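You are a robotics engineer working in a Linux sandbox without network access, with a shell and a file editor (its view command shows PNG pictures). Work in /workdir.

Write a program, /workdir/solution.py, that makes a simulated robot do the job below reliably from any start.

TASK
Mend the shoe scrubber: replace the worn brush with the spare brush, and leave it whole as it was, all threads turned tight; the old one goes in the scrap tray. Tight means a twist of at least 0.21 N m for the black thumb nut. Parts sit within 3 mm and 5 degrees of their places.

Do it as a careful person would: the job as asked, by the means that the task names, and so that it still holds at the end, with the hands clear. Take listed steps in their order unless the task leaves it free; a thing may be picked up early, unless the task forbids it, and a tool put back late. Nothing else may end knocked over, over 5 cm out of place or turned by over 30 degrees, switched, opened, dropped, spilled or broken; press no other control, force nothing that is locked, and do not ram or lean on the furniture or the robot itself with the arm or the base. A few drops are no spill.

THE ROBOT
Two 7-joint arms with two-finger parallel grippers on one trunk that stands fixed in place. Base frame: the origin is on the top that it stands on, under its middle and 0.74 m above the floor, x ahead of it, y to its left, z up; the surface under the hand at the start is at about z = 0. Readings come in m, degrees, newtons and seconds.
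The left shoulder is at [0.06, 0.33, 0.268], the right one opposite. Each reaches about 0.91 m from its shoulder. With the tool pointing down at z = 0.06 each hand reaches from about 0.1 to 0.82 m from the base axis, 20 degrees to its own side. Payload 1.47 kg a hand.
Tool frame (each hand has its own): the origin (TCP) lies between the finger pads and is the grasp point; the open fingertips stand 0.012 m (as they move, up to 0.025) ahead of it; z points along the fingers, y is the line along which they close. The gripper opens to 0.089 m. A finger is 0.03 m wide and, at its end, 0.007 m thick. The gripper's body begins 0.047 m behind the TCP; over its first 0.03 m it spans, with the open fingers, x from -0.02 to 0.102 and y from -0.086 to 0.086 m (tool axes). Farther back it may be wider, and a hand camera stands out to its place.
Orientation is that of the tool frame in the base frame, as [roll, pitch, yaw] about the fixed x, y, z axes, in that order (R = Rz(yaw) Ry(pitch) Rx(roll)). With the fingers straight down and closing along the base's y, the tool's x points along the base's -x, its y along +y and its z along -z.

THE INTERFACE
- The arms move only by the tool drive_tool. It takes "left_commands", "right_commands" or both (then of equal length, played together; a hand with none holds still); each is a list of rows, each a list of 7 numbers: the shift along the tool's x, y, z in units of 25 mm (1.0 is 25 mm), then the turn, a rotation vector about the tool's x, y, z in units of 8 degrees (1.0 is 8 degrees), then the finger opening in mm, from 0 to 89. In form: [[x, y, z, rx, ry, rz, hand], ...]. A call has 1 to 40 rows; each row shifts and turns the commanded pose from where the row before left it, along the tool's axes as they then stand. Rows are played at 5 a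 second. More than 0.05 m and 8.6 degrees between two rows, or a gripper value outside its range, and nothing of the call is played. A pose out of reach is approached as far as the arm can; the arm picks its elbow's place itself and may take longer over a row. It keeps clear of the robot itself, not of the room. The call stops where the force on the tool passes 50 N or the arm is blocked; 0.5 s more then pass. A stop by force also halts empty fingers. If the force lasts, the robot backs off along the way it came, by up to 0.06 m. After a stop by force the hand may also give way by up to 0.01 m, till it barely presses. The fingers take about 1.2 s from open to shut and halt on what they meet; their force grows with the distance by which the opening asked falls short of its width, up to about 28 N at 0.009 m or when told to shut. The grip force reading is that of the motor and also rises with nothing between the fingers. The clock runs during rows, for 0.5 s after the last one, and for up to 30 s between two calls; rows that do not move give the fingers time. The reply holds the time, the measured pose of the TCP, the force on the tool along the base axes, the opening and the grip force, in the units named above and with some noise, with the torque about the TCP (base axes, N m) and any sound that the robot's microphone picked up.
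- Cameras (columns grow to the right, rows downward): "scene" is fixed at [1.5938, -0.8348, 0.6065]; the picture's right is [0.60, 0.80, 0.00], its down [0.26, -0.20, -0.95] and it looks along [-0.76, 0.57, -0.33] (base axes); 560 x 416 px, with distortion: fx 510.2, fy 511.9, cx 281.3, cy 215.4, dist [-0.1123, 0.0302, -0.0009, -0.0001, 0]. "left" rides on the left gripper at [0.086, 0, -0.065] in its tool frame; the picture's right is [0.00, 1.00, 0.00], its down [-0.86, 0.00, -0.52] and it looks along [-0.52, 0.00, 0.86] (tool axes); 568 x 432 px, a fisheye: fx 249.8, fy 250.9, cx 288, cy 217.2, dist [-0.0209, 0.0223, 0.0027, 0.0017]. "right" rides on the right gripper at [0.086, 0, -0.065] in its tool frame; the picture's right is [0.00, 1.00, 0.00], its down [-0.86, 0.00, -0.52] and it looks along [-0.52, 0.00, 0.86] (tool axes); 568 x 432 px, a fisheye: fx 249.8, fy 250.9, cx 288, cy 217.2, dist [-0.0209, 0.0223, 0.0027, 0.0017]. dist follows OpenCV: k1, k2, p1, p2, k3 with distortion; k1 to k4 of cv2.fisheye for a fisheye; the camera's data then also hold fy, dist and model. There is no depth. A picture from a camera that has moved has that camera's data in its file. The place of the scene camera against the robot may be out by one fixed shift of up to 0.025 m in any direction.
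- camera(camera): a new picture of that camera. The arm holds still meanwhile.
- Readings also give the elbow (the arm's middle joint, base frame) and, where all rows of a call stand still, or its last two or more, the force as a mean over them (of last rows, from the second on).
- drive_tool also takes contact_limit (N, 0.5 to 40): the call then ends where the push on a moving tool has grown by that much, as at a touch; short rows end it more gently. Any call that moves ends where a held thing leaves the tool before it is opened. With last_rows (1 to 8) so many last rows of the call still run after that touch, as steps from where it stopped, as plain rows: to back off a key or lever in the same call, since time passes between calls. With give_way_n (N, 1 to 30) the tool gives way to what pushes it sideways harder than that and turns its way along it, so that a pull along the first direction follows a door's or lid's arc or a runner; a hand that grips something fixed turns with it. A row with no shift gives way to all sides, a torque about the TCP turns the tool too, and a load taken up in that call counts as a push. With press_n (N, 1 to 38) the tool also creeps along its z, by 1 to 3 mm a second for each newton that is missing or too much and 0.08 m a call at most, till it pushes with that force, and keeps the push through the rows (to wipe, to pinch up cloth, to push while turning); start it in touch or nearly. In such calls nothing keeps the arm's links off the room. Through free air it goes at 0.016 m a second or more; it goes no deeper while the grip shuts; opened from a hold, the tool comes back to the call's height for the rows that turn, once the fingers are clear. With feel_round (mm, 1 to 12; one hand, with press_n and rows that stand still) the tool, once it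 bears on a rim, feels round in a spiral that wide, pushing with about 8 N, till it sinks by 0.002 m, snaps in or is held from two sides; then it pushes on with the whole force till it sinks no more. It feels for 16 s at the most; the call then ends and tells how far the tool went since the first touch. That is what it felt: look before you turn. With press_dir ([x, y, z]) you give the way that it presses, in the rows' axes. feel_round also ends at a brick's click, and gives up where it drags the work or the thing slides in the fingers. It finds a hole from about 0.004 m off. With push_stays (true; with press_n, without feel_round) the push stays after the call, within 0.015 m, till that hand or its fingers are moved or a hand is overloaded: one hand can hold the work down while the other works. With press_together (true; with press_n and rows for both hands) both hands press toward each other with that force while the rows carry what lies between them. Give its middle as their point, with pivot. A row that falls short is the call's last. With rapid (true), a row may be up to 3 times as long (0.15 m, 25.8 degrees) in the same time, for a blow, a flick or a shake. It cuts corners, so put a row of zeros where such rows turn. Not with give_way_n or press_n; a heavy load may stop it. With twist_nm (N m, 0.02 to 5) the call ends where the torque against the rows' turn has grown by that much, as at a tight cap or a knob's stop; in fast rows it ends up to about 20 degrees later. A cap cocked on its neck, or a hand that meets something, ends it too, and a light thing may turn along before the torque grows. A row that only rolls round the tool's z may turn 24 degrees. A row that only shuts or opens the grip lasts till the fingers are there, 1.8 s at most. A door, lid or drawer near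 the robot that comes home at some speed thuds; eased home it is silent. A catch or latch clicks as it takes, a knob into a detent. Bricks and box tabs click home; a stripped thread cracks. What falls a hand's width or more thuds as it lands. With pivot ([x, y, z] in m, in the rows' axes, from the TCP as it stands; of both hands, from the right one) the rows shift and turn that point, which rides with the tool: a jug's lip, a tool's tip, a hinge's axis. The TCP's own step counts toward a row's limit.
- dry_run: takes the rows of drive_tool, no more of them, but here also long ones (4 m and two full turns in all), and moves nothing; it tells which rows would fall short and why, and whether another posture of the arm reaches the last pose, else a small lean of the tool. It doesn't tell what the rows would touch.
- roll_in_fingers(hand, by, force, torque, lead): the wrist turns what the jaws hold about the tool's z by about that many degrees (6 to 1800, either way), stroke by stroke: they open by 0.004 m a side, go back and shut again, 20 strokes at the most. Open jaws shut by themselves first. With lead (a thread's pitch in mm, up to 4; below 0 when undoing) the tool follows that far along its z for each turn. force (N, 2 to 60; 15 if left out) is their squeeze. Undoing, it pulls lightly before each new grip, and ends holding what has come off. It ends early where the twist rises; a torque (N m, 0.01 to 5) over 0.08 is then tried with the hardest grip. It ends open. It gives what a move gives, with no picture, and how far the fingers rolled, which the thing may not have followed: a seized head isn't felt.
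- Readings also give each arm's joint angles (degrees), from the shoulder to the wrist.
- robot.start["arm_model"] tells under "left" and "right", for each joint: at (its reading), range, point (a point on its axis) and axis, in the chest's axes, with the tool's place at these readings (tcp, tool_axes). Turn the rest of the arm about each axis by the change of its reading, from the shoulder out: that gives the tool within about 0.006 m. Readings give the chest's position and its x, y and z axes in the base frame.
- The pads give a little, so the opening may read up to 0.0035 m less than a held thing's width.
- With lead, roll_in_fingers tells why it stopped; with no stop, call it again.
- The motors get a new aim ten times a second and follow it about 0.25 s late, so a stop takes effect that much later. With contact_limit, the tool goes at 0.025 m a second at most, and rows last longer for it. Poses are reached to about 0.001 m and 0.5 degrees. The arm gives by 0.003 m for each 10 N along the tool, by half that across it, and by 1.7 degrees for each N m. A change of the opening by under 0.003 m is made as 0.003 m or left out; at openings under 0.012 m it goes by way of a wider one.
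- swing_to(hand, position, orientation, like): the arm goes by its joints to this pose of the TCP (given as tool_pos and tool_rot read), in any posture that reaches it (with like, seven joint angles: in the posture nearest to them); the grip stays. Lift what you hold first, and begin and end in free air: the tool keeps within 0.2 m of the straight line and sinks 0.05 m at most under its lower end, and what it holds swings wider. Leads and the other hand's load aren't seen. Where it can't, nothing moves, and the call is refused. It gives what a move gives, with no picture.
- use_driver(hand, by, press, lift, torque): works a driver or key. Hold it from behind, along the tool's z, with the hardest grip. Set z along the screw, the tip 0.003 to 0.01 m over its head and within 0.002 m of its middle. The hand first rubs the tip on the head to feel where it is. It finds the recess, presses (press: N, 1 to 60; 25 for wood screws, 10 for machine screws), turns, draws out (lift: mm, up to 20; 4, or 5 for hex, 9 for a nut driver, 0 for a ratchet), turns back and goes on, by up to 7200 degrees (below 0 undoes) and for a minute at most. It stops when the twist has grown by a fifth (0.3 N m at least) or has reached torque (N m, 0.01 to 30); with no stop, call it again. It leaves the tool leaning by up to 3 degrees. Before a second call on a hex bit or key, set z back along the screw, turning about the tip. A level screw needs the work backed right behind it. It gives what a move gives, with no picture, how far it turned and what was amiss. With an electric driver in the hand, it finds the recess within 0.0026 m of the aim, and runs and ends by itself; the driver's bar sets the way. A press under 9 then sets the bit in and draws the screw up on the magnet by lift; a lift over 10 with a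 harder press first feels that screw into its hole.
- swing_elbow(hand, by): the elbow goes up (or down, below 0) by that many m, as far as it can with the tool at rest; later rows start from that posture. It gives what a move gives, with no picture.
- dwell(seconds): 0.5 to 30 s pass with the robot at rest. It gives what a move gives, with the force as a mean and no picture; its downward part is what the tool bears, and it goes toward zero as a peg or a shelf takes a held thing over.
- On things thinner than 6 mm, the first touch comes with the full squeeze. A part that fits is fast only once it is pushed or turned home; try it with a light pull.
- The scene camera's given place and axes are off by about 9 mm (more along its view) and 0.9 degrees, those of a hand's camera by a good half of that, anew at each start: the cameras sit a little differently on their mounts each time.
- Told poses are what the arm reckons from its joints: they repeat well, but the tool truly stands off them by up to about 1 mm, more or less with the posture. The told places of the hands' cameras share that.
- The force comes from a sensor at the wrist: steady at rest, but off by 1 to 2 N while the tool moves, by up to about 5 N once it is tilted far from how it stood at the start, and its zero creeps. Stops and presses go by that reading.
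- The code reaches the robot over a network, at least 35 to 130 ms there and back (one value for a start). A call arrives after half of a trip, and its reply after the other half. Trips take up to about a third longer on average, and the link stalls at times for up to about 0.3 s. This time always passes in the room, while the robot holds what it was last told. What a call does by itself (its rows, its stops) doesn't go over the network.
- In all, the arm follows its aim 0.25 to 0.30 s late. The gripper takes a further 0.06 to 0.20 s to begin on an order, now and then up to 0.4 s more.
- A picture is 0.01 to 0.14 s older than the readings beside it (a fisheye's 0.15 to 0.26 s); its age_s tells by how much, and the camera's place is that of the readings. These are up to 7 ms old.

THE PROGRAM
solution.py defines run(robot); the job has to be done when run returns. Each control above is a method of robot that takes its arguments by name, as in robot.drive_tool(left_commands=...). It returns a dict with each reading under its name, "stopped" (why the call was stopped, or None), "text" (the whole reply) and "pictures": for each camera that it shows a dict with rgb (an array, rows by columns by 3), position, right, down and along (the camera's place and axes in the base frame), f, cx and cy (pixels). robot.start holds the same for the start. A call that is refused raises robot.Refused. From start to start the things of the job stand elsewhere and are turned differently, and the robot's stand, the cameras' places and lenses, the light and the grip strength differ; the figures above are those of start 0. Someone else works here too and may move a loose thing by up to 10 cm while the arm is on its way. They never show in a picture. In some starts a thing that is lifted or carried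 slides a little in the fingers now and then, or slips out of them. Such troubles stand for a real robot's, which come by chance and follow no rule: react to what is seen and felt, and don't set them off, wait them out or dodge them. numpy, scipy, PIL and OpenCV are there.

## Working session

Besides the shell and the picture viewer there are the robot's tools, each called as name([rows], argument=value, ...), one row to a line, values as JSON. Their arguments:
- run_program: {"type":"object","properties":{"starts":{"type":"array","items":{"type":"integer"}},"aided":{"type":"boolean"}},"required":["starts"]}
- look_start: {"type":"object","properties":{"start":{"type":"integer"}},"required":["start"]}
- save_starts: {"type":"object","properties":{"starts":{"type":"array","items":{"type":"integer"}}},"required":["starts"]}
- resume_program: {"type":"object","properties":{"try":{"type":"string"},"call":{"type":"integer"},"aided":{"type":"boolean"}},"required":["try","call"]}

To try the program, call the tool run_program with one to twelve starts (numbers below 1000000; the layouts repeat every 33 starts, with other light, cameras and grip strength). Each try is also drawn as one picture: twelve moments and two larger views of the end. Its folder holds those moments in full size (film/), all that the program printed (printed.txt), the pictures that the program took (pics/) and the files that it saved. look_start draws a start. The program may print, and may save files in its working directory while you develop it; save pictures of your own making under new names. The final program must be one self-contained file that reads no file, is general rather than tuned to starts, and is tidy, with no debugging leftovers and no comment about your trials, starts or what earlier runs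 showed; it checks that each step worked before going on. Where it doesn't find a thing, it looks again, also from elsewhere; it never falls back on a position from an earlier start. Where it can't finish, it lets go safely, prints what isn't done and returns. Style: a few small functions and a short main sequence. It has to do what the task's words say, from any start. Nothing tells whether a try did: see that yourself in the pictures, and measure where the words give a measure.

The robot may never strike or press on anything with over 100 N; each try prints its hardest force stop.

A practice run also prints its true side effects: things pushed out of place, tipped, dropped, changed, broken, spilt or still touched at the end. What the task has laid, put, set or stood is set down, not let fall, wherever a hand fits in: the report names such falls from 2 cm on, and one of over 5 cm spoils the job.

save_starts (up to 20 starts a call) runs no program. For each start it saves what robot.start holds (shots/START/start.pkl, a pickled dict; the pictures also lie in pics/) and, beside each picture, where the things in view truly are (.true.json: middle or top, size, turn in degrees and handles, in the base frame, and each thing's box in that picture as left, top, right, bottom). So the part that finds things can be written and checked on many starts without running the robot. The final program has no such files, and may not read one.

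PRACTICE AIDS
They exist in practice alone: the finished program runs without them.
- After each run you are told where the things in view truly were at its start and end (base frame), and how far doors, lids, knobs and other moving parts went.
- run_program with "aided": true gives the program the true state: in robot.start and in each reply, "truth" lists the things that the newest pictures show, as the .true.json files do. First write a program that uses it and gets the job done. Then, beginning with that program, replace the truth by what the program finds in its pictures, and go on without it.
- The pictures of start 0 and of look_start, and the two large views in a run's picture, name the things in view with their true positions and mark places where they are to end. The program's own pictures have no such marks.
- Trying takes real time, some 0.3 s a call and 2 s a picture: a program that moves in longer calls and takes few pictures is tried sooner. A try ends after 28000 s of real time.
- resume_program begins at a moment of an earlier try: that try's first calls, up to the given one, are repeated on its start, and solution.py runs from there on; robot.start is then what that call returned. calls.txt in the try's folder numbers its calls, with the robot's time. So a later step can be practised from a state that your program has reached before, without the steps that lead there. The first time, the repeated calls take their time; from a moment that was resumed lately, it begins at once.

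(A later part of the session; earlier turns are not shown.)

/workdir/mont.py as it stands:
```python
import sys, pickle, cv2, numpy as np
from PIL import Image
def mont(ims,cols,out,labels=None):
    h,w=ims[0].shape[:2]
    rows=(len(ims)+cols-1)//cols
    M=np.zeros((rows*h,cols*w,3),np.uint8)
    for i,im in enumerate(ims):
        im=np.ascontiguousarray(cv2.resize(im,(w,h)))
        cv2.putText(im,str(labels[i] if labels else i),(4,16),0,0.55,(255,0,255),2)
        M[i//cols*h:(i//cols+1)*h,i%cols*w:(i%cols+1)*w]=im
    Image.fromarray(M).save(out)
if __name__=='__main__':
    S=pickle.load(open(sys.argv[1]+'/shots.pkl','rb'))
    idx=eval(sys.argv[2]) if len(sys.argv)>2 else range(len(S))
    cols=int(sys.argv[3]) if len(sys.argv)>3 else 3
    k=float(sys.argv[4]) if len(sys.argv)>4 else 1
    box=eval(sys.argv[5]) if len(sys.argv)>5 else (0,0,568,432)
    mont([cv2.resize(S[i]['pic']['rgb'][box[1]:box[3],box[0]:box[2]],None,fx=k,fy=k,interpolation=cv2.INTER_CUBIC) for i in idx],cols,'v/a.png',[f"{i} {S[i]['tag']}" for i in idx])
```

View /workdir/v/a.png

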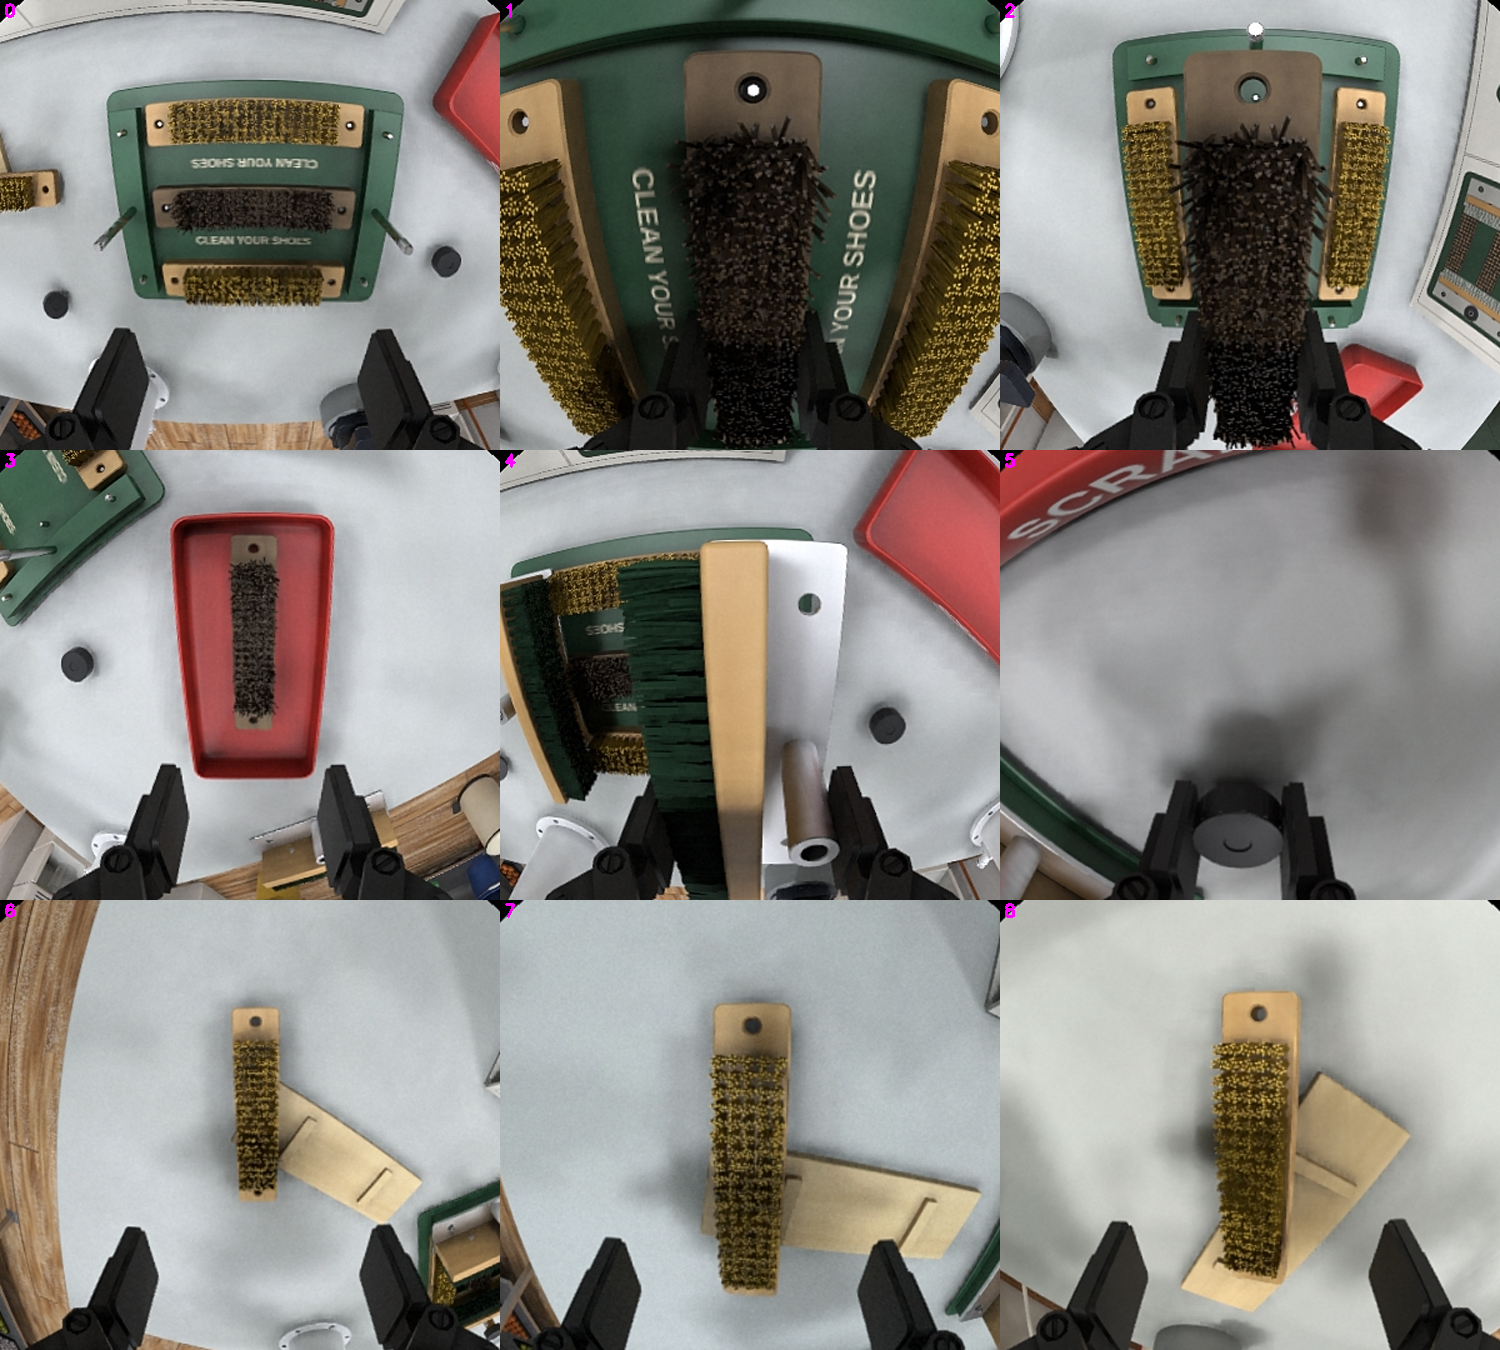

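```bash
mkdir -p /workdir/src; cd /workdir/src; cat > a_head.py <<'EOF'
"""Mend the shoe scrubber: take it apart, swap the worn brush for the spare one, and screw it together again.

Things are found by matching their shapes to the hand cameras' pictures. Lengths are in metres, angles in degrees.
"""
from collections import namedtuple

import cv2
import numpy as np
from numpy.linalg import inv, norm
from scipy import ndimage
from scipy.spatial.transform import Rotation

HOVER = 0.19        # height of the grasp point at which a hand and its load pass over the scrubber
HIGH = 0.36         # height at which they pass over the leaflet too
LEAD = 0.00125      # rise of the thumb nuts' thread in one turn
TIGHT = 0.33        # N m, comfortably over the 0.21 asked for
ROLL = 23.5         # turn of the wrist in one row of a stroke
TRIES = 5


class Trouble(Exception):
    """The job cannot be finished."""


class Mishap(Trouble):
    """A step went wrong in a way that another try may put right."""


# ---------------------------------------------------------------- poses

def frame(x=0.0, y=0.0, z=0.0, yaw=0.0, pitch=0.0, roll=0.0):
    pose = np.eye(4)
    pose[:3, :3] = Rotation.from_euler('xyz', [roll, pitch, yaw], degrees=True).as_matrix()
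    pose[:3, 3] = x, y, z
    return pose


def downward(x, y, z, facing, lean=0.0):
    """A tool pose with the fingers down and the camera looking towards `facing`."""
    return frame(x, y, z, facing, 180 + lean)


def nudge(vector):
    pose = frame(*vector[:3])
    pose[:3, :3] = Rotation.from_rotvec(vector[3:]).as_matrix()
    return pose


def change(pose, goal):
    """The shift and the rotation vector that lead from a pose to a goal, in the pose's own axes."""
    step = inv(pose) @ goal
    return np.r_[step[:3, 3], Rotation.from_matrix(step[:3, :3]).as_rotvec()]


def raised(pose, by):
    return frame(z=by) @ pose


def at_height(pose, z):
    return raised(pose, z - pose[2, 3])


def moved(pose, points):
    return points @ pose[:3, :3].T + pose[:3, 3]


def heading(pose):
    return np.degrees(np.arctan2(-pose[0, 1], pose[1, 1]))


def apart(a, b):
    return norm(a[:2, 3] - b[:2, 3])


def wrap(angle):
    return (angle + 180) % 360 - 180


# ---------------------------------------------------------------- shapes

Solid = namedtuple('Solid', 'colour low high corner hole')


def box(colour, x, y, z, corner=0.002, hole=False):
    """An upright box with rounded corners. Its colour is None if its outline is of no use, 'any' if it has none."""
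    x, y = (np.sort(side) if np.ndim(side) else (-side, side) for side in (x, y))
    return Solid(colour, np.array([x[0], y[0], z[0]]), np.array([x[1], y[1], z[1]]), corner, hole)


def disc(colour, x, y, radius, z, hole=False):
    return box(colour, (x - radius, x + radius), (y - radius, y + radius), z, radius, hole)


def placed(solids, pose):
    ends = [np.sort(moved(pose, np.array([solid.low, solid.high])), axis=0) for solid in solids]
    return [solid._replace(low=low, high=high) for solid, (low, high) in zip(solids, ends)]


def lattice(low, high, counts):
    axes = [np.linspace(a, b, n) for a, b, n in zip(low, high, counts)]
    return np.stack(np.meshgrid(*axes, indexing='ij'), -1).reshape(-1, len(axes))


def distance(points, solids):
    """How far each point is from the nearest of the solids."""
    gaps = [norm(np.maximum(np.maximum(s.low - points, points - s.high), 0), axis=-1) for s in solids if not s.hole]
    return np.min(gaps, axis=0) if gaps else np.full(len(points), np.inf)


def hidden(points, eye, solids):
    """Which points have one of the solids between them and the eye."""
    ray = eye - points + 1e-9
    covered = np.zeros(len(points), bool)
    for solid in solids:
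        if not solid.hole:
            a, b = (solid.low - points) / ray, (solid.high - points) / ray
            covered |= np.minimum(a, b).max(1).clip(0) < np.maximum(a, b).min(1).clip(None, 1)
    return covered


def outline(solid, step):
    """Points round a solid as seen from above, and the directions that lead out of it there."""
    middle, core = (solid.low + solid.high)[:2] / 2, (solid.high - solid.low)[:2] / 2 - solid.corner
    points, normals = [], []
    if solid.corner > 0.003:
        count = 4 * max(3, round(2.4 * solid.corner / step))
        for angle in (np.arange(count) + 0.5) * 2 * np.pi / count:
            normals.append(np.array([np.cos(angle), np.sin(angle)]))
            points.append(np.sign(normals[-1]) * core)
    for normal in np.array([[1.0, 0], [-1, 0], [0, 1], [0, -1]]):
        along = np.abs(normal[::-1]) * core
        count = int(2 * norm(along) / step)
        for share in (np.arange(count) + 0.5) / max(count, 1):
            normals.append(normal)
            points.append(normal * core + (2 * share - 1) * along)
    normals = np.reshape(normals, (-1, 2))
    return middle + np.reshape(points, (-1, 2)) + normals * solid.corner, normals


def sole_brush(bristles):
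    return [box('wood', 0.088, 0.0182, (0, 0.0115), 0.005), box(bristles, 0.063, 0.0153, (0.014, 0.0254)),
            *(disc('any', x, 0, 0.0038, (0, 0.0115), hole=True) for x in (-0.077, 0.077))]


def fingers(width):
    """The gripper as its own camera sees it."""
    tip = np.interp(width, [0.02, 0.045, 0.06, 0.075, 0.089], [0.025, 0.0233, 0.021, 0.017, 0.0123])
    jaw = width / 2
    spans = [((jaw - 0.002, jaw + 0.012), (-0.045, 0.002)), ((jaw, jaw + 0.028), (-0.06, -0.018)),
             ((0.02, jaw + 0.04), (-0.1, -0.045))]
    return [box(None, (-0.04, 0.043), 0.06, (-0.1, -0.045)),
            *(box(None, 0.018, side * np.array(y), tip + np.array(z)) for y, z in spans for side in (1, -1))]


BASE = [box('green', 0.13, 0.108, (0, 0.0044), 0.012),
        *(box(None, (0.094 * side, 0.122 * side), 0.095, (0.007, 0.021)) for side in (1, -1)),
        *(disc(None, 0.108 * side, 0, 0.004, (0.021, 0.096)) for side in (1, -1)),
        *placed(sole_brush('yellow'), frame(0, 0.074, 0.007)), *placed(sole_brush('yellow'), frame(0, -0.074, 0.007))]
SIDE_BRUSH = [box('wood', (-0.0321, -0.0182), 0.092, (0.003, 0.0575)), box('any', (-0.048, 0.0138), 0.095, (0, 0.0028)),
              box('moss', (-0.052, -0.0321), 0.085, (0.014, 0.055)), disc(None, 0, 0, 0.008, (0.003, 0.062)),
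              *(disc('any', 0, y, 0.0043, (0, 0.0028), hole=True) for y in (-0.0702, 0.0702))]
NUT = [disc('black', 0, 0, 0.0159, (0.0066, 0.0192)), disc(None, 0, 0, 0.008, (0, 0.0066))]
TRAY = [box('red', 0.118, 0.058, (0, 0.034), 0.01)]
LEAFLET = [box(None, 0.21, (-0.097 + 0.466 * z, 0.097), (z, z + 0.045)) for z in np.arange(0, 0.26, 0.045)]
STAND = [box(None, (-0.1, 0.055), 0.045, (0, 0.12)), box(None, (-0.1, 0.01), 0.025, (0.12, 1)),
         *(disc(None, 0.06, y, 0.06, (0, 0.33)) for y in (-0.33, 0.33))]
HAND_BALLS = np.array([[0, 0, -0.11, 0.055], [0, 0, -0.2, 0.06], [0.085, 0, -0.075, 0.028], [0.05, 0, -0.1, 0.035],
                       *([0, side * y, z, 0.018] for y, z in ((0.03, 0.003), (0.045, -0.025), (0.06, -0.055))
                         for side in (1, -1))])
STUD_TOP = 0.096
THREAD_TOP = 0.091      # height of a nut's foot where it begins to take the thread


def colour_marks(solids):
    """Points that show each solid's colour from above (weight over 0) and points beside it that do not."""
    marks = []
    colours = {solid.colour for solid in solids} - {None, 'any'}
    for colour in sorted(colours):
        own = [solid for solid in solids if solid.colour == colour]
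        on, beside = [], []
        for solid in own:
            counts = np.clip((solid.high - solid.low)[:2] / 0.01, 2, 12).astype(int)
            edge, normals = outline(solid, 0.025)
            inset = 0.004 + solid.corner / 4
            for group, flat in ((on, lattice(solid.low[:2] + inset, solid.high[:2] - inset, counts)),
                                (beside, edge + 0.009 * normals)):
                points = np.c_[flat, np.full(len(flat), solid.high[2] + 1e-4)]
                group.extend(points[~hidden(points, np.array([0, 0, 9.0]), solids)])
        for group, sign in ((on, 1), (beside, -1)):
            marks += [(point, colour, sign / len(group) / len(colours)) for point in group]
    return marks


def leaflet_marks():
    """The white bands and the printed pictures on the leaflet's leaning face."""
    face = frame(0, -0.097, 0, roll=65)
    white = [*lattice((-0.19, 0.152), (0.05, 0.152), (9, 1)), *lattice((-0.17, 0.225), (0.19, 0.225), (8, 1)),
             *lattice((-0.1, 0.03), (0.047, 0.12), (2, 4)), *lattice((0.08, 0.285), (0.18, 0.285), (4, 1))]
    printed = [*lattice((0.12, 0.03), (0.15, 0.11), (2, 5)), *lattice((-0.055, 0.05), (0.005, 0.08), (4, 2)),
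               *lattice((-0.16, 0.19), (0.145, 0.19), (4, 1)), *lattice((-0.14, 0.19), (0.165, 0.19), (4, 1))]
    return [(moved(face, np.array([u, v, 0])), 'pale', sign / len(group))
            for group, sign in ((white, 1), (printed, -1)) for u, v in group]


class Thing:
    def __init__(self, name, solids, turns=(0, 180)):
        self.name, self.own_solids, self.turns = name, solids, turns    # it looks the same after each of the turns
        self.pose = None
        self.parts = []

    @property
    def solids(self):
        return self.own_solids + [s for part in self.parts for s in placed(part.own_solids, part.seat)]


class Part(Thing):
    """A loose part: where it sits on the scrubber, how it can be gripped, and how wide it is there."""

    def __init__(self, name, solids, turns, seat, grasps, width):
        super().__init__(name, solids, turns)
        self.seat, self.grasps, self.width = seat, grasps, width
        self.threaded = solids is NUT


def make_nut(yaw):
    turns = range(0, 360, 30)
    return Part('thumb nut', NUT, turns, frame(yaw=yaw) @ frame(0.108, 0, 0.083),
                [downward(0, 0, 0.028, turn) for turn in turns], 0.031)


def make_side_brush(yaw):
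    return Part('side brush', SIDE_BRUSH, (0,), frame(yaw=yaw) @ frame(0.108, 0, 0.021),
                [downward(-0.022, 0, 0.054, turn) for turn in (90, -90)], 0.061)


def make_sole_brush(name, bristles):
    """It is gripped near its middle, or by one end with the hand leaning, which reaches farther."""
    grasps = [frame(yaw=turn) @ downward(along, 0, 0.027, 0, lean)
              for along, lean in ((0.015, 0), (0.06, 35)) for turn in (0, 180)]
    return Part(name, sole_brush(bristles), (0, 180), frame(0, 0, 0.007), grasps, 0.036)

EOF
cat > b_vision.py <<'EOF'

# ---------------------------------------------------------------- seeing

def ramp(values, zero, one):
    return np.clip((values - zero) / (one - zero), 0, 1)


def sample(image, pixels):
    """The image's values at a 2-D array of pixel positions."""
    return cv2.remap(image, pixels.astype(np.float32), None, cv2.INTER_LINEAR)


def table_white(picture):
    """The logarithm of the table's colour, as that camera shows it."""
    levels = np.log(picture['rgb'][:330].reshape(-1, 3) + 6.0)
    tint = levels - levels[:, 1:2]
    grey = (norm(tint, axis=1) < 0.2) & (levels[:, 1] > 4.4)
    grey &= norm(tint - np.median(tint[grey], axis=0), axis=1) < 0.06
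    return np.median(levels[grey], axis=0).astype(np.float32)


def sort_colours(rgb, white):
    """How surely each pixel has each of the colours that matter here."""
    levels = np.log(cv2.GaussianBlur(rgb, (0, 0), 0.6) + 6) - white
    light = levels[..., 1]
    warm, blue = levels[..., 0] - light, levels[..., 2] - light
    tint = np.hypot(warm, blue)
    green = ramp(warm, -0.06, -0.2)
    return dict(green=green, moss=green, red=ramp(warm, 0.45, 0.7),
                wood=ramp(warm, 0.06, 0.14) * ramp(warm, 0.6, 0.45) * ramp(blue, -0.1, -0.2) * ramp(blue, -0.95, -0.7),
                yellow=ramp(blue, -0.6, -0.9) * ramp(warm, 0, 0.06) * ramp(warm, 0.45, 0.35),
                black=ramp(light, -0.25, -0.9) * ramp(tint, 0.25, 0.15),
                brown=ramp(light, -0.7, -1.2) * ramp(warm, -0.08, 0) * ramp(tint, 0.6, 0.4),
                pale=ramp(tint, 0.17, 0.1) * ramp(light, -0.85, -0.6))


class View:
    """One picture of a hand camera."""

    def __init__(self, hand, picture):
        self.hand, self.picture, self.tool = hand, picture, hand.pose
        self.told = frame(*picture['position'])
        self.told[:3, :3] = Rotation.from_matrix(np.c_[picture['right'], picture['down'], picture['along']]).as_matrix()
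        self.rgb = cv2.GaussianBlur(picture['rgb'].astype(np.float32), (0, 0), 0.6)
        self.colours = sort_colours(self.rgb, hand.white)
        self.past_fingers = np.zeros(self.rgb.shape[:2], np.float32)
        cv2.circle(self.past_fingers, (round(picture['cx']), round(picture['cy'])), 268, 1, -1)
        self.past_fingers[:4], self.past_fingers[-4:] = 0, 0
        self.blank(self.past_fingers, fingers(hand.width), self.tool, 0)
        self.past_load = self.past_fingers.copy()
        if hand.load:
            self.blank(self.past_load, hand.load.solids, self.tool @ hand.held, 0.004)

    @property
    def camera(self):
        return self.told @ self.hand.mount

    def pixels(self, points, pose=np.eye(4), camera=None):
        x, y, z = np.moveaxis(moved(inv(self.camera if camera is None else camera) @ pose, points), -1, 0)
        radius = np.hypot(x, y) + 1e-12
        angle = np.arctan2(radius, z)
        scale = angle * np.polyval([*self.picture['dist'][::-1], 1], np.minimum(angle, 1.6) ** 2) / radius
        return np.stack([self.picture['f'] * scale * x + self.picture['cx'],
                         self.picture['fy'] * scale * y + self.picture['cy']], -1)

    def blank(self, mask, solids, pose, margin):
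        for solid in solids:
            corners = self.pixels(lattice(solid.low - margin, solid.high + margin, (5, 5, 5)), pose)
            cv2.fillConvexPoly(mask, cv2.convexHull(corners.round().astype(np.int32)), 0)


def colour_map(views, colour, points):
    """How surely a 2-D array of points has a colour, near and steep views counting most; and which are seen at all."""
    total, weights = 0, 1e-9
    for view in views:
        pixels, ray = view.pixels(points), view.camera[:3, 3] - points
        weight = sample(view.past_load, pixels) * ray[..., 2].clip(0) ** 2 / norm(ray, axis=-1) ** 4
        total, weights = total + weight * sample(view.colours[colour], pixels), weights + weight
    return (total / weights).astype(np.float32), weights > 1e-3


def floor_grid(middle, radius, cell):
    count = 2 * round(radius / cell) + 1
    corner = np.array([count // 2 * cell, count // 2 * cell, 0])
    return lattice(np.r_[middle, 0] - corner, np.r_[middle, 0] + corner, (count, count, 1)).reshape(count, count, 3)


def search(views, marks, turns, middle, radius, cell=0.005):
    """Upright poses within the radius at which the marks suit the pictures, best first, with scores up to 1."""
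    pad = int(max(norm(point[:2]) for point, _, _ in marks) / cell) + 1
    grid = floor_grid(middle, radius + pad * cell, cell)
    size = len(grid) - 2 * pad
    layers = {}
    for point, colour, _ in marks:
        key = colour, round(point[2], 2)
        if key not in layers:
            shown, seen = colour_map(views, colour, grid + [0, 0, point[2]])
            layers[key] = np.where(seen, shown, np.float32(0.3))
    yaws = range(0, 360 // len(turns), 4) if len(turns) <= 2 else [0]
    scores = np.zeros((len(yaws), size, size), np.float32)
    for score, yaw in zip(scores, yaws):
        shifts = np.round(moved(frame(yaw=yaw), np.array([mark[0] for mark in marks])) / cell).astype(int) + pad
        for (point, colour, weight), (i, j, _) in zip(marks, shifts):
            score += weight * layers[colour, round(point[2], 2)][i:i + size, j:j + size]
    best = scores.max(0)
    peaks = np.argwhere((best == ndimage.maximum_filter(best, 9)) & (best > 0.15))
    found = [(best[i, j], frame(*grid[i + pad, j + pad], yaws[scores[:, i, j].argmax()])) for i, j in peaks]
    return sorted(found, key=lambda candidate: -candidate[0])


def silhouette(solids, eye):
    """The solids' edges that the eye can see: points, outward directions and the colours inside them."""
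    edges = []
    for solid in solids:
        if solid.colour not in (None, 'moss'):
            flat, normals = outline(solid, 0.004)
            near_side = (((eye[:2] - flat) * normals).sum(1) > 0) & (not solid.hole)
            points = np.c_[flat, np.where(near_side, solid.low[2], solid.high[2])]
            normals = np.c_[normals, np.zeros(len(flat))] * (-1 if solid.hole else 1)
            seen = ~hidden(points + 0.001 * normals + [0, 0, 0.0005], eye, [s for s in solids if s is not solid])
            edges.append((points[seen], normals[seen], np.full(seen.sum(), solid.colour)))
    return [np.concatenate(column) for column in zip(*edges)]


Edges = namedtuple('Edges', 'view points normals across pixels found')


def find_edges(view, solids, pose, reach, in_hand):
    """Look up to about `reach` pixels across each expected edge for a real one with the right colour inside it."""
    points, normals, colours = silhouette(solids, (inv(pose) @ view.camera)[:3, 3])
    pixels = view.pixels(points, pose)
    shown = sample(view.past_fingers if in_hand else view.past_load, pixels[None])[0] > 0.99
    points, normals, colours, pixels = points[shown], normals[shown], colours[shown], pixels[shown]
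    if not shown.any():
        return Edges(view, points, normals, pixels, pixels, np.zeros(0, bool))
    along = view.pixels(points + 1e-4 * np.cross(normals, [0, 0, 1]), pose) - pixels
    along /= norm(along, axis=1, keepdims=True)
    across = along[:, ::-1] * [1, -1]
    across *= np.sign(((view.pixels(points + 1e-4 * normals, pose) - pixels) * across).sum(1, keepdims=True))
    steps = np.arange(-reach - 3, reach + 3.01, 0.5)
    lines = pixels[:, None] + across[:, None] * steps[:, None]
    profile = sum(sample(view.rgb, lines + k * along[:, None]) for k in (-1, 0, 1)) / 3
    slope = norm(profile[:, 2:] - profile[:, :-2], axis=2)[:, 5:-5]
    share = np.tile(-steps / 10, (len(lines), 1))
    for colour in set(colours) - {'any'}:
        share[colours == colour] = sample(view.colours[colour], lines[colours == colour])
    contrast = np.maximum(share[:, :-12], share[:, 3:-9]) - np.minimum(share[:, 12:], share[:, 9:-3])
    steps = steps[6:-6]
    score = slope.clip(0, 40) * contrast.clip(0, 1) * np.exp(-0.5 * (steps / reach) ** 2)
    score = score[:, 1:-1] * (slope[:, 1:-1] >= slope[:, :-2]) * (slope[:, 1:-1] > slope[:, 2:])
    best = score.argmax(1) + 1
    before, peak, after = (slope[np.arange(len(best)), best + k] for k in (-1, 0, 1))
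    offset = steps[best] + 0.25 * (before - after) / np.minimum(before - 2 * peak + after, -1e-6)
    return Edges(view, points, normals, across, pixels + across * offset.clip(-reach, reach)[:, None], score.max(1) > 4)


FLAT = (0.03, 0.03, 0, 0, 0, 0.3)           # how far a fit may shift (m) and turn (radians) a thing along each axis
ROUND = (0.03, 0.03, 0, 0, 0, 0)
ASKEW = (0.03, 0.03, 0.02, 0.1, 0.2, 0.3)
CAMERA_PLAY = (0.004, 0.004, 0.008, 0.008, 0.008, 0.008)
ROUGH, FINE = (14, 10, 7, 5, 3, 2, 2), (5, 3, 2, 2)


def fit(views, solids, guess, play, reaches=ROUGH, in_hand=False, calibrate=False):
    """The pose near the guess that lays the solids' edges on the pictures', and the share of them that it explains.

    With `calibrate`, the place of the camera on its hand is corrected too.
    """
    hand = views[0].hand
    mount = hand.mount
    play = np.r_[play, np.multiply(CAMERA_PLAY, calibrate)]
    free = np.diag(play)[:, play > 0]
    shift = np.zeros(free.shape[1])

    def misses(trial, edges):
        pose, camera = guess @ nudge((free @ trial)[:6]), mount @ nudge((free @ trial)[6:])
        return np.concatenate([((e.view.pixels(e.points, pose, e.view.told @ camera) - e.pixels) * e.across).sum(1)
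                               for e in edges])

    for reach in reaches:
        edges = [find_edges(view, solids, guess @ nudge((free @ shift)[:6]), reach, in_hand) for view in views]
        found = np.concatenate([e.found for e in edges])
        if found.sum() < 6:
            return guess, 0.0
        miss = misses(shift, edges)
        slopes = np.array([(misses(shift + 1e-4 * axis, edges) - miss) / 1e-4 for axis in np.eye(len(shift))]).T
        step = np.zeros(len(shift))
        for _ in range(6):
            weighted = slopes.T * found / (1 + ((miss + slopes @ step) / (0.25 * reach)) ** 2)
            step = -np.linalg.solve(weighted @ slopes + reach * np.eye(len(shift)), weighted @ miss + reach * shift)
        shift = shift + step
        hand.mount = mount @ nudge((free @ shift)[6:])
    explained = found & (np.abs(miss + slopes @ step) < 1.2)
    lengthwise = np.abs(np.concatenate([e.normals for e in edges])[:, 0]) > 0.7
    shares = [explained[group].mean() for group in (lengthwise, ~lengthwise) if group.sum() >= 6]
    return guess @ nudge((free @ shift)[:6]), min(shares, default=0.0)

EOF
cd /workdir/dev; cat > off.py <<'EOF'
import sys,pickle,time; sys.path.insert(0,'/workdir')
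from mont import mont
exec(open('/workdir/src/a_head.py').read()); exec(open('/workdir/src/b_vision.py').read())
TR=pickle.load(open('/workdir/dev/TR.pkl','rb'))
class FH:
    def __init__(s,name): s.name=name; s.mount=np.eye(4); s.white=None; s.load=None
def load(r): return pickle.load(open(f'/workdir/runs/{r}/shots.pkl','rb'))
def views_of(r,hands=None,white_from=None):
    hands=hands or {h:FH(h) for h in('left','right')}; out=[]
    S=load(r)
    for s in S:
        if s['cam']=='scene': out.append(None); continue
        h=hands[s['cam']]; st=s['state']; n=h.name
        if h.white is None: h.white=np.median([table_white(t['pic']) for t in S if t['cam']==n][:4],axis=0)
        h.pose=frame(*st[n+'_tool_pos'],*st[n+'_tool_rot'][::-1]); h.width=st[n+'_gripper_width']
        v=View(h,s['pic']); v.tag=s['tag']; v.state=st; out.append(v)
    return out
def show(T): return (np.round(T[:3,3]*1000,1).tolist(),np.round(Rotation.from_matrix(T[:3,:3]).as_euler('xyz',degrees=True),1).tolist())
def draw(v,solids,pose,k=2,in_hand=False,reach=2):
    im=cv2.resize(v.picture['rgb'],None,fx=k,fy=k,interpolation=cv2.INTER_CUBIC)
    e=find_edges(v,solids,pose,reach,in_hand)
    for p in v.pixels(e.points,pose): cv2.circle(im,tuple(np.round((p+.5)*k-.5).astype(int)),1,(255,0,0),-1)
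    for p in e.pixels[e.found]: cv2.circle(im,tuple(np.round((p+.5)*k-.5).astype(int)),1,(0,255,255),-1)
    m=cv2.resize((v.past_fingers if in_hand else v.past_load),None,fx=k,fy=k)
    cs,_=cv2.findContours((m>.5).astype(np.uint8),cv2.RETR_LIST,cv2.CHAIN_APPROX_NONE); cv2.drawContours(im,cs,-1,(255,0,255),1)
    return im
def whole():
    s=Thing('scrubber',BASE); s.parts=[make_nut(0),make_nut(180),make_side_brush(0),make_side_brush(180),make_sole_brush('worn','brown')]; return s
EOF
cat > t3.py <<'EOF'
from off import *
for st in (0,8,20,29,2,4,5,13,16,23):
    V=[v for v in views_of(f'010_start{st}') if v and v.tag=='survey']
    print(st,[np.round(np.exp(table_white(v.picture))).astype(int).tolist() for v in V[::2]])
    for name,marks,turns in (('shoe scrubber base',colour_marks(whole().solids),(0,180)),('spare brush',colour_marks(sole_brush('yellow')),(0,180)),('scrap',colour_marks(TRAY),(0,180)),('shoe scrubber leaflet',leaflet_marks(),(0,))):
        t=time.time(); c=search(V,marks,turns,(0.5,0.1),0.6,0.006 if name!='shoe scrubber leaflet' else 0.01); tc,ty,_=TR[st][name][0]
        print('   ',name[-8:],len(marks),round(time.time()-t,1),[(round(float(s),2),int(norm(p[:2,3]-tc[:2])*1000),int(wrap((heading(p)-ty)*len(turns))/len(turns))) for s,p in c[:4]])
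EOF
python3 t3.py
```

```text
0 [[188, 188, 181], [189, 189, 182], [200, 199, 191]]
    ber base 434 0.4 [(0.46, 7, -1)]
    re brush 84 0.1 [(0.5, 513, 3), (0.49, 370, -1), (0.45, 7, -9), (0.37, 532, -1)]
    scrap 166 0.1 [(0.66, 14, 0)]
     leaflet 55 0.1 [(0.53, 308, -91), (0.52, 440, -148), (0.52, 378, 96), (0.52, 523, -172)]
8 [[201, 198, 181], [201, 199, 181], [211, 208, 189]]
    ber base 434 0.5 [(0.55, 4, 0), (0.16, 55, -4)]
    re brush 84 0.1 [(0.48, 0, -4), (0.48, 439, -16), (0.47, 294, -24), (0.45, 454, -20)]
    scrap 166 0.1 [(0.62, 16, 0)]
     leaflet 55 0.2 [(0.55, 462, -167), (0.52, 445, -175), (0.5, 320, 13), (0.5, 333, -90)]
20 [[179, 177, 168], [200, 198, 189], [171, 169, 161]]
    ber base 434 0.4 [(0.47, 3, 1)]
    re brush 84 0.1 [(0.5, 4, -2), (0.41, 389, 38), (0.3, 461, 38), (0.25, 344, -50)]
    scrap 166 0.1 [(0.98, 1, 0)]
     leaflet 55 0.2 [(0.9, 3, 0), (0.55, 218, -64), (0.54, 163, -164), (0.53, 452, 39)]
29 [[209, 204, 193], [210, 206, 195], [205, 201, 190]]
    ber base 434 0.4 [(0.39, 1, 2)]
    re brush 84 0.1 [(0.47, 5, 0), (0.39, 271, 20), (0.32, 459, 32), (0.3, 470, 28)]
    scrap 166 0.1 [(0.98, 0, -1)]
     leaflet 55 0.1 [(0.88, 14, -1), (0.65, 186, -13), (0.6, 212, -17), (0.54, 186, -73)]
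2 [[187, 191, 191], [178, 183, 183], [199, 203, 202]]
    ber base 434 0.5 [(0.52, 10, 2), (0.15, 63, 2), (0.15, 58, 2)]
    re brush 84 0.1 [(0.52, 4, -1), (0.38, 435, 19), (0.3, 360, 19), (0.26, 417, 27)]
    scrap 166 0.1 [(0.83, 2, -1)]
     leaflet 55 0.2 [(0.85, 14, 1), (0.6, 275, -31), (0.55, 163, -179), (0.55, 481, -151)]
4 [[181, 188, 190], [206, 213, 215], [202, 210, 212]]
    ber base 434 0.4 [(0.47, 0, 2)]
    re brush 84 0.1 [(0.41, 1, -2), (0.39, 365, -18), (0.36, 422, -9), (0.33, 347, -14)]
    scrap 166 0.1 [(0.99, 1, 0)]
     leaflet 55 0.1 [(0.89, 9, -2), (0.53, 113, -46), (0.53, 343, 49), (0.53, 393, 118)]
5 [[211, 209, 200], [207, 206, 197], [197, 196, 188]]
    ber base 434 0.4 [(0.36, 2, -1)]
    re brush 84 0.1 [(0.47, 0, 0), (0.41, 383, 80), (0.37, 496, 80), (0.29, 440, 80)]
    scrap 166 0.1 [(0.96, 5, -1)]
     leaflet 55 0.1 [(0.92, 8, -3), (0.53, 203, -23), (0.51, 416, 44), (0.51, 154, -167)]
13 [[201, 209, 207], [197, 205, 203], [191, 199, 198]]
    ber base 434 0.4 [(0.41, 3, 1)]
    re brush 84 0.1 [(0.41, 5, 2), (0.34, 400, 54), (0.33, 420, 54), (0.27, 49, -38)]
    scrap 166 0.1 [(0.88, 4, -2)]
     leaflet 55 0.1 [(0.89, 16, 0), (0.59, 161, -172), (0.56, 221, -44), (0.5, 753, -168)]
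16 [[201, 187, 170], [220, 205, 187], [214, 199, 182]]
    ber base 434 0.4 [(0.25, 2, -1)]
    re brush 84 0.1 [(0.56, 0, -1), (0.44, 434, -25), (0.39, 443, -25), (0.31, 336, -9)]
    scrap 166 0.1 [(0.81, 5, -1)]
     leaflet 55 0.1 [(0.82, 15, 1), (0.52, 323, 34), (0.52, 180, 102), (0.51, 471, -178)]
23 [[185, 177, 161], [183, 175, 159], [190, 182, 164]]
    ber base 434 0.4 [(0.41, 0, 2)]
    re brush 84 0.1 [(0.45, 3, -4), (0.45, 306, 80), (0.35, 399, 80), (0.25, 878, 68)]
    scrap 166 0.1 [(0.96, 3, -2), (0.37, 77, 82)]
     leaflet 55 0.1 [(0.9, 7, -3), (0.56, 419, 52), (0.53, 143, -167), (0.51, 178, 173)]
```

```bash
cd /workdir/dev; cat > t4.py <<'EOF'
from off import *
PAL=dict(pale=(200,200,200),black=(60,60,255),brown=(120,60,0),green=(0,200,0),wood=(255,150,60),yellow=(255,255,0),red=(255,0,0))
def cm(v):
    im=np.zeros(v.rgb.shape)
    for k,c in PAL.items(): m=v.colours[k][...,None]; im=im*(1-m)+m*c
    return (im*(0.5+0.5*v.past_load[...,None])).astype(np.uint8)
if __name__=='__main__':
    ims=[]
    for r,i in (('010_start16',5),('010_start5',6),('008_start7',5),('007_start1',21)):
        v=views_of(r)[i]; ims+=[v.picture['rgb'],cm(v)]
    mont([cv2.resize(i,None,fx=.75,fy=.75,interpolation=cv2.INTER_AREA) for i in ims],4,'/workdir/v/a.png')
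    for st in (0,8,20,29,2,4,5,13,16,23):
        A=[v for v in views_of(f'010_start{st}') if v]; tc,ty,_=TR[st]['shoe scrubber leaflet'][0]
        print(st,[[(round(float(s),2),int(norm(p[:2,3]-tc[:2])*1000),int(wrap(heading(p)-ty))) for s,p in search([v for v in A if v.hand.name==h],leaflet_marks(),(0,),(0.5,0.1),0.6,0.008)[:2]] for h in('left','right')])
EOF
python3 t4.py
```

```text
0 [[(0.55, 653, 88), (0.54, 622, 124)], [(0.54, 496, -176), (0.49, 398, 88)]]
8 [[(0.51, 17, 1), (0.5, 520, -90)], [(0.53, 180, -43), (0.53, 474, -175)]]
20 [[(0.57, 478, -80), (0.56, 589, -8)], [(0.91, 9, 0), (0.59, 168, 176)]]
29 [[(0.84, 12, -1), (0.61, 205, -1)], [(0.95, 4, -1), (0.65, 182, -5)]]
2 [[(0.77, 26, 4), (0.64, 103, -99)], [(0.79, 5, -3), (0.63, 94, -87)]]
4 [[(0.79, 6, 2), (0.61, 438, 174)], [(0.91, 6, 2), (0.59, 191, -50)]]
5 [[(0.63, 420, -179), (0.61, 8, 1)], [(0.95, 3, 1), (0.6, 405, 44)]]
13 [[(0.61, 21, 0), (0.6, 430, -168)], [(0.86, 8, -4), (0.56, 144, -164)]]
16 [[(0.73, 12, 1), (0.55, 433, 134)], [(0.95, 4, -2), (0.64, 154, -170)]]
23 [[(0.83, 4, 1), (0.63, 545, 169)], [(0.69, 22, -3), (0.5, 297, -27)]]
```

View /workdir/v/a.png

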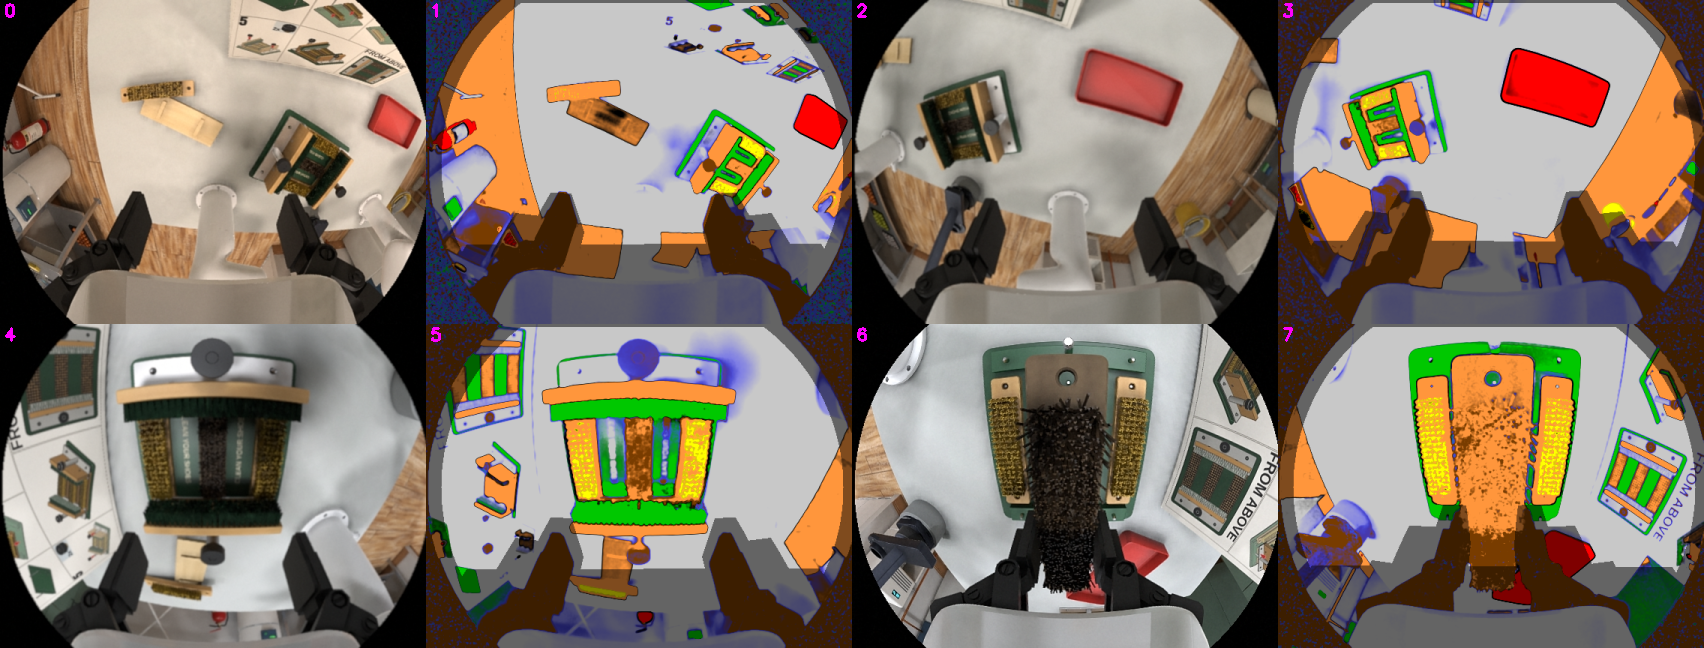

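```bash
cd /workdir/dev; cat > t5.py <<'EOF'
from off import *
acc=0;W=0
for st in (20,29,2,4,5,13,16,23):
    V=[v for v in views_of(f'010_start{st}') if v]
    tc,ty,_=TR[st]['shoe scrubber leaflet'][0]
    face=frame(*tc[:2],0,ty)@frame(0,-0.097,0,roll=65)
    P=lattice((0.32,-.23,0),(-.01,.23,0),(166,231,1)).reshape(166,231,3)[...,[1,0,2]]
    m,seen=colour_map([v for v in V if v.hand.name=='right'],'pale',moved(face,P)); acc=acc+m*seen; W=W+seen
    out=[]
    for h in('left','right'):
        sc,sy,_=TR[st]['shoe scrubber base'][0]; B=frame(*sc[:2],0,sy)
        pc,py,_=TR[st]['spare brush'][0]; S=frame(*pc[:2],pc[2]-.016,py)
        for v in V:
            if v.hand.name!=h or v.tag!='survey': continue
            lv=np.log(cv2.GaussianBlur(v.rgb,(0,0),.6)+6)-v.hand.white
            def stat(T,P):
                px=v.pixels(P,T)[None]; ok=sample(v.past_load,px)[0]>.9
                if ok.mean()<.9: return None
                c=np.median(sample(lv,px)[0],axis=0); return '%.2f %.2f %.2f'%(c[0]-c[1],c[2]-c[1],c[1])
            if h=='left': r=('spare',stat(S,lattice((-.05,-.007,.025),(.05,.007,.025),(9,3,1))))
            else: r=('sole',stat(B,lattice((-.03,.068,.03),(.03,.08,.03),(9,3,1))),'board',stat(B,lattice((.083,-.08,.078),(.083,.08,.078),(1,9,1))),'worn',stat(B,lattice((-.02,-.005,.03),(.02,.005,.03),(5,3,1))))
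            if r[1]: out.append(r); break
    print(st,out)
im=np.repeat((acc/(W+1e-6)*255).astype(np.uint8)[...,None],3,2); im=cv2.resize(im,None,fx=4,fy=4,interpolation=cv2.INTER_CUBIC)
for u in np.arange(-.2,.21,.05): x=int((u+.23)/.002*4); cv2.line(im,(x,0),(x,700),(255,0,0),1)
for v in np.arange(0,.31,.05): y=int((.32-v)/.002*4); cv2.line(im,(0,y),(1000,y),(255,0,0),1)
mont([im],1,'/workdir/v/a.png')
EOF
python3 t5.py
```

```text
20 [('spare', '0.22 -0.56 -0.79'), ('sole', '0.23 -0.76 -1.08', 'board', '0.20 -0.32 -0.13', 'worn', '0.13 -0.14 -1.73')]
29 [('spare', '0.23 -0.70 -1.00'), ('sole', '0.22 -0.71 -1.39', 'board', '0.18 -0.28 -0.11', 'worn', '0.12 -0.19 -1.65')]
2 [('spare', '0.22 -0.69 -0.84'), ('sole', '0.24 -0.70 -1.15', 'board', None, 'worn', None)]
4 [('spare', '0.20 -0.48 -0.83'), ('sole', '0.22 -0.63 -1.09', 'board', None, 'worn', None)]
5 [('spare', '0.21 -0.69 -0.74'), ('sole', '0.23 -0.64 -1.04', 'board', '0.21 -0.31 -0.16', 'worn', '0.16 -0.16 -1.60')]
13 [('spare', '0.24 -0.80 -0.84'), ('sole', '0.22 -0.66 -0.95', 'board', None, 'worn', None)]
16 [('spare', '0.23 -0.66 -0.80'), ('sole', '0.22 -0.66 -1.12', 'board', '0.17 -0.36 -0.68', 'worn', '-0.03 -0.18 -1.19')]
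23 [('spare', '0.21 -0.59 -0.75'), ('sole', '0.22 -0.80 -1.27', 'board', '0.13 -0.41 -0.90', 'worn', '0.01 -0.27 -1.78')]
```

View /workdir/v/a.png

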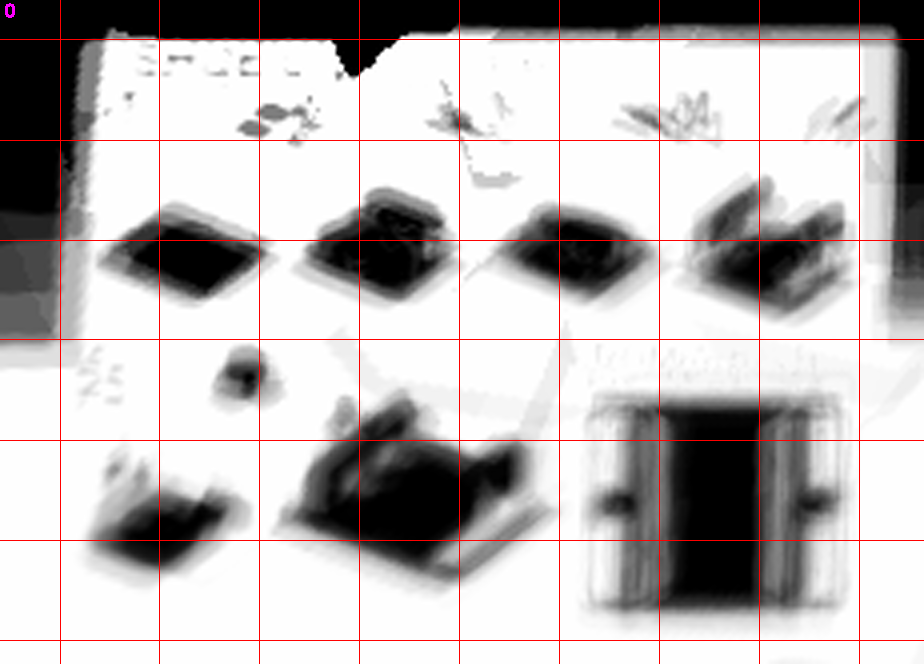

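```bash
cd /workdir/src; python3 - <<'EOF'
import re
s=open('a_head.py').read()
a=s.index('def leaflet_marks'); b=s.index('class Thing')
s=s[:a]+'''def leaflet_marks():
    """The pictures printed on the leaflet's leaning face, and the white paper round each of them."""
    pictures = [*((u, 0.192, 0.042, 0.036) for u in (-0.137, -0.04, 0.058, 0.155)),
                (-0.148, 0.053, 0.045, 0.04), (-0.035, 0.07, 0.055, 0.055), (0.128, 0.07, 0.068, 0.072)]
    marks = []
    for u, v, wide, tall in pictures:
        face = frame(0, -0.097, 0, roll=65) @ frame(u, v)
        corner = np.array([wide, tall, 0])
        for reach, sign in ((0.25, -1), (1, 1)):
            points = moved(face, lattice(-reach * corner, reach * corner, (2, 2, 1)))
            marks += [(point, 'pale', sign / 4 / len(pictures)) for point in points]
    return marks


'''+s[b:]
open('a_head.py','w').write(s)
s=open('b_vision.py').read()
s=s.replace("yellow=ramp(blue, -0.6, -0.9) * ramp(warm, 0, 0.06) * ramp(warm, 0.45, 0.35),","yellow=ramp(-blue - 1.5 * warm, 0.05, 0.2) * ramp(warm, 0, 0.08) * ramp(light, -0.1, -0.4),")
open('b_vision.py','w').write(s)
EOF
cd ../dev; sed -i "s/V=\[v for v in views_of(f'010_start{st}') if v and v.tag=='survey'\]/V=[v for v in views_of(f'010_start{st}') if v]/; s/^    print(st,\[np.round(np.exp.*/    print(st)/" t3.py; python3 t3.py | grep -v "scrap"; python3 t4.py
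```

```text
0
    ber base 434 0.5 [(0.57, 6, -1)]
    re brush 84 0.1 [(0.67, 6, -1), (0.59, 509, -1), (0.51, 365, -1), (0.46, 527, 3)]
     leaflet 56 0.2 [(0.44, 394, 88), (0.44, 13, 0), (0.44, 498, -56), (0.44, 748, -180)]
8
    ber base 434 0.5 [(0.58, 4, 0)]
    re brush 84 0.1 [(0.62, 8, 0), (0.55, 439, -20), (0.54, 296, -24), (0.42, 454, -20)]
     leaflet 56 0.2 [(0.55, 328, -86), (0.47, 460, 93), (0.46, 460, -86), (0.43, 13, 1)]
20
    ber base 434 0.5 [(0.59, 3, 1), (0.22, 41, 1), (0.17, 57, 1)]
    re brush 84 0.1 [(0.82, 2, 2), (0.56, 393, 34), (0.34, 476, 42), (0.31, 343, 34)]
     leaflet 56 0.2 [(0.93, 11, 0), (0.61, 107, -4), (0.6, 113, 0), (0.52, 187, -4)]
29
    ber base 434 0.5 [(0.4, 1, 2)]
    re brush 84 0.1 [(0.8, 2, 0), (0.44, 277, 20), (0.31, 299, 60), (0.29, 155, 8)]
     leaflet 56 0.2 [(0.88, 6, -1), (0.61, 117, -1), (0.46, 175, -9), (0.46, 197, -1)]
2
    ber base 434 0.6 [(0.54, 4, 2), (0.2, 63, 2)]
    re brush 84 0.1 [(0.63, 4, 3), (0.47, 448, 19), (0.44, 364, 23), (0.23, 1143, 11)]
     leaflet 56 0.2 [(0.85, 14, 1), (0.6, 124, 1), (0.58, 96, -3), (0.47, 166, 1)]
4
    ber base 434 0.6 [(0.63, 0, -2), (0.17, 53, 2), (0.17, 55, 2)]
    re brush 84 0.1 [(0.7, 1, -2), (0.6, 358, -14), (0.49, 422, -14), (0.32, 946, 70)]
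     leaflet 56 0.2 [(0.95, 9, 2), (0.6, 117, -2), (0.56, 94, 2), (0.5, 196, 2)]
5
    ber base 434 0.5 [(0.51, 2, -1)]
    re brush 84 0.1 [(0.73, 0, 0), (0.53, 381, 80), (0.44, 493, 76), (0.24, 412, 0)]
     leaflet 56 0.2 [(0.89, 4, 1), (0.59, 106, 1), (0.54, 94, -3), (0.51, 194, 8)]
13
    ber base 434 0.6 [(0.55, 3, 1), (0.19, 61, 1), (0.19, 54, -3), (0.16, 50, 1)]
    re brush 84 0.1 [(0.63, 5, 2), (0.53, 387, 54), (0.43, 416, 54), (0.37, 341, 54)]
     leaflet 56 0.2 [(0.84, 8, 0), (0.6, 95, 0), (0.55, 115, 4), (0.49, 175, 0)]
16
    ber base 434 0.6 [(0.31, 2, -1)]
    re brush 84 0.1 [(0.84, 0, -1), (0.54, 434, -21), (0.43, 443, -29), (0.28, 148, 15)]
     leaflet 56 0.2 [(0.86, 15, 1), (0.5, 84, -2), (0.48, 164, -2), (0.47, 105, -2)]
23
    ber base 434 0.5 [(0.44, 6, -2)]
    re brush 84 0.1 [(0.65, 3, -4), (0.58, 304, 80), (0.37, 388, 80), (0.27, 395, -12)]
     leaflet 56 0.2 [(0.85, 5, 1), (0.54, 106, -7), (0.54, 95, -7), (0.51, 194, 8)]
0 [[(0.44, 501, 0), (0.42, 646, 140)], [(0.44, 147, -48), (0.44, 417, -84)]]
8 [[(0.48, 13, 1), (0.43, 166, 77)], [(0.5, 184, -43), (0.49, 462, -86)]]
20 [[(0.48, 306, -92), (0.47, 12, 0)], [(0.86, 7, 0), (0.64, 87, -4)]]
29 [[(0.85, 12, -1), (0.59, 110, -5)], [(0.92, 6, -1), (0.56, 116, -1)]]
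2 [[(0.75, 26, 4), (0.55, 130, 1)], [(0.75, 10, 1), (0.56, 174, -3)]]
4 [[(0.81, 6, -2), (0.58, 111, -2)], [(0.85, 2, -2), (0.59, 111, -6)]]
5 [[(0.6, 13, -3), (0.48, 120, 1)], [(0.94, 8, -3), (0.59, 96, -7)]]
13 [[(0.58, 13, -4), (0.49, 689, 168)], [(0.76, 8, -4), (0.61, 99, 0)]]
16 [[(0.74, 20, 1), (0.5, 124, -2)], [(0.92, 7, -2), (0.53, 92, -2)]]
23 [[(0.81, 18, 1), (0.58, 109, -3)], [(0.7, 13, -3), (0.54, 100, -7)]]
```

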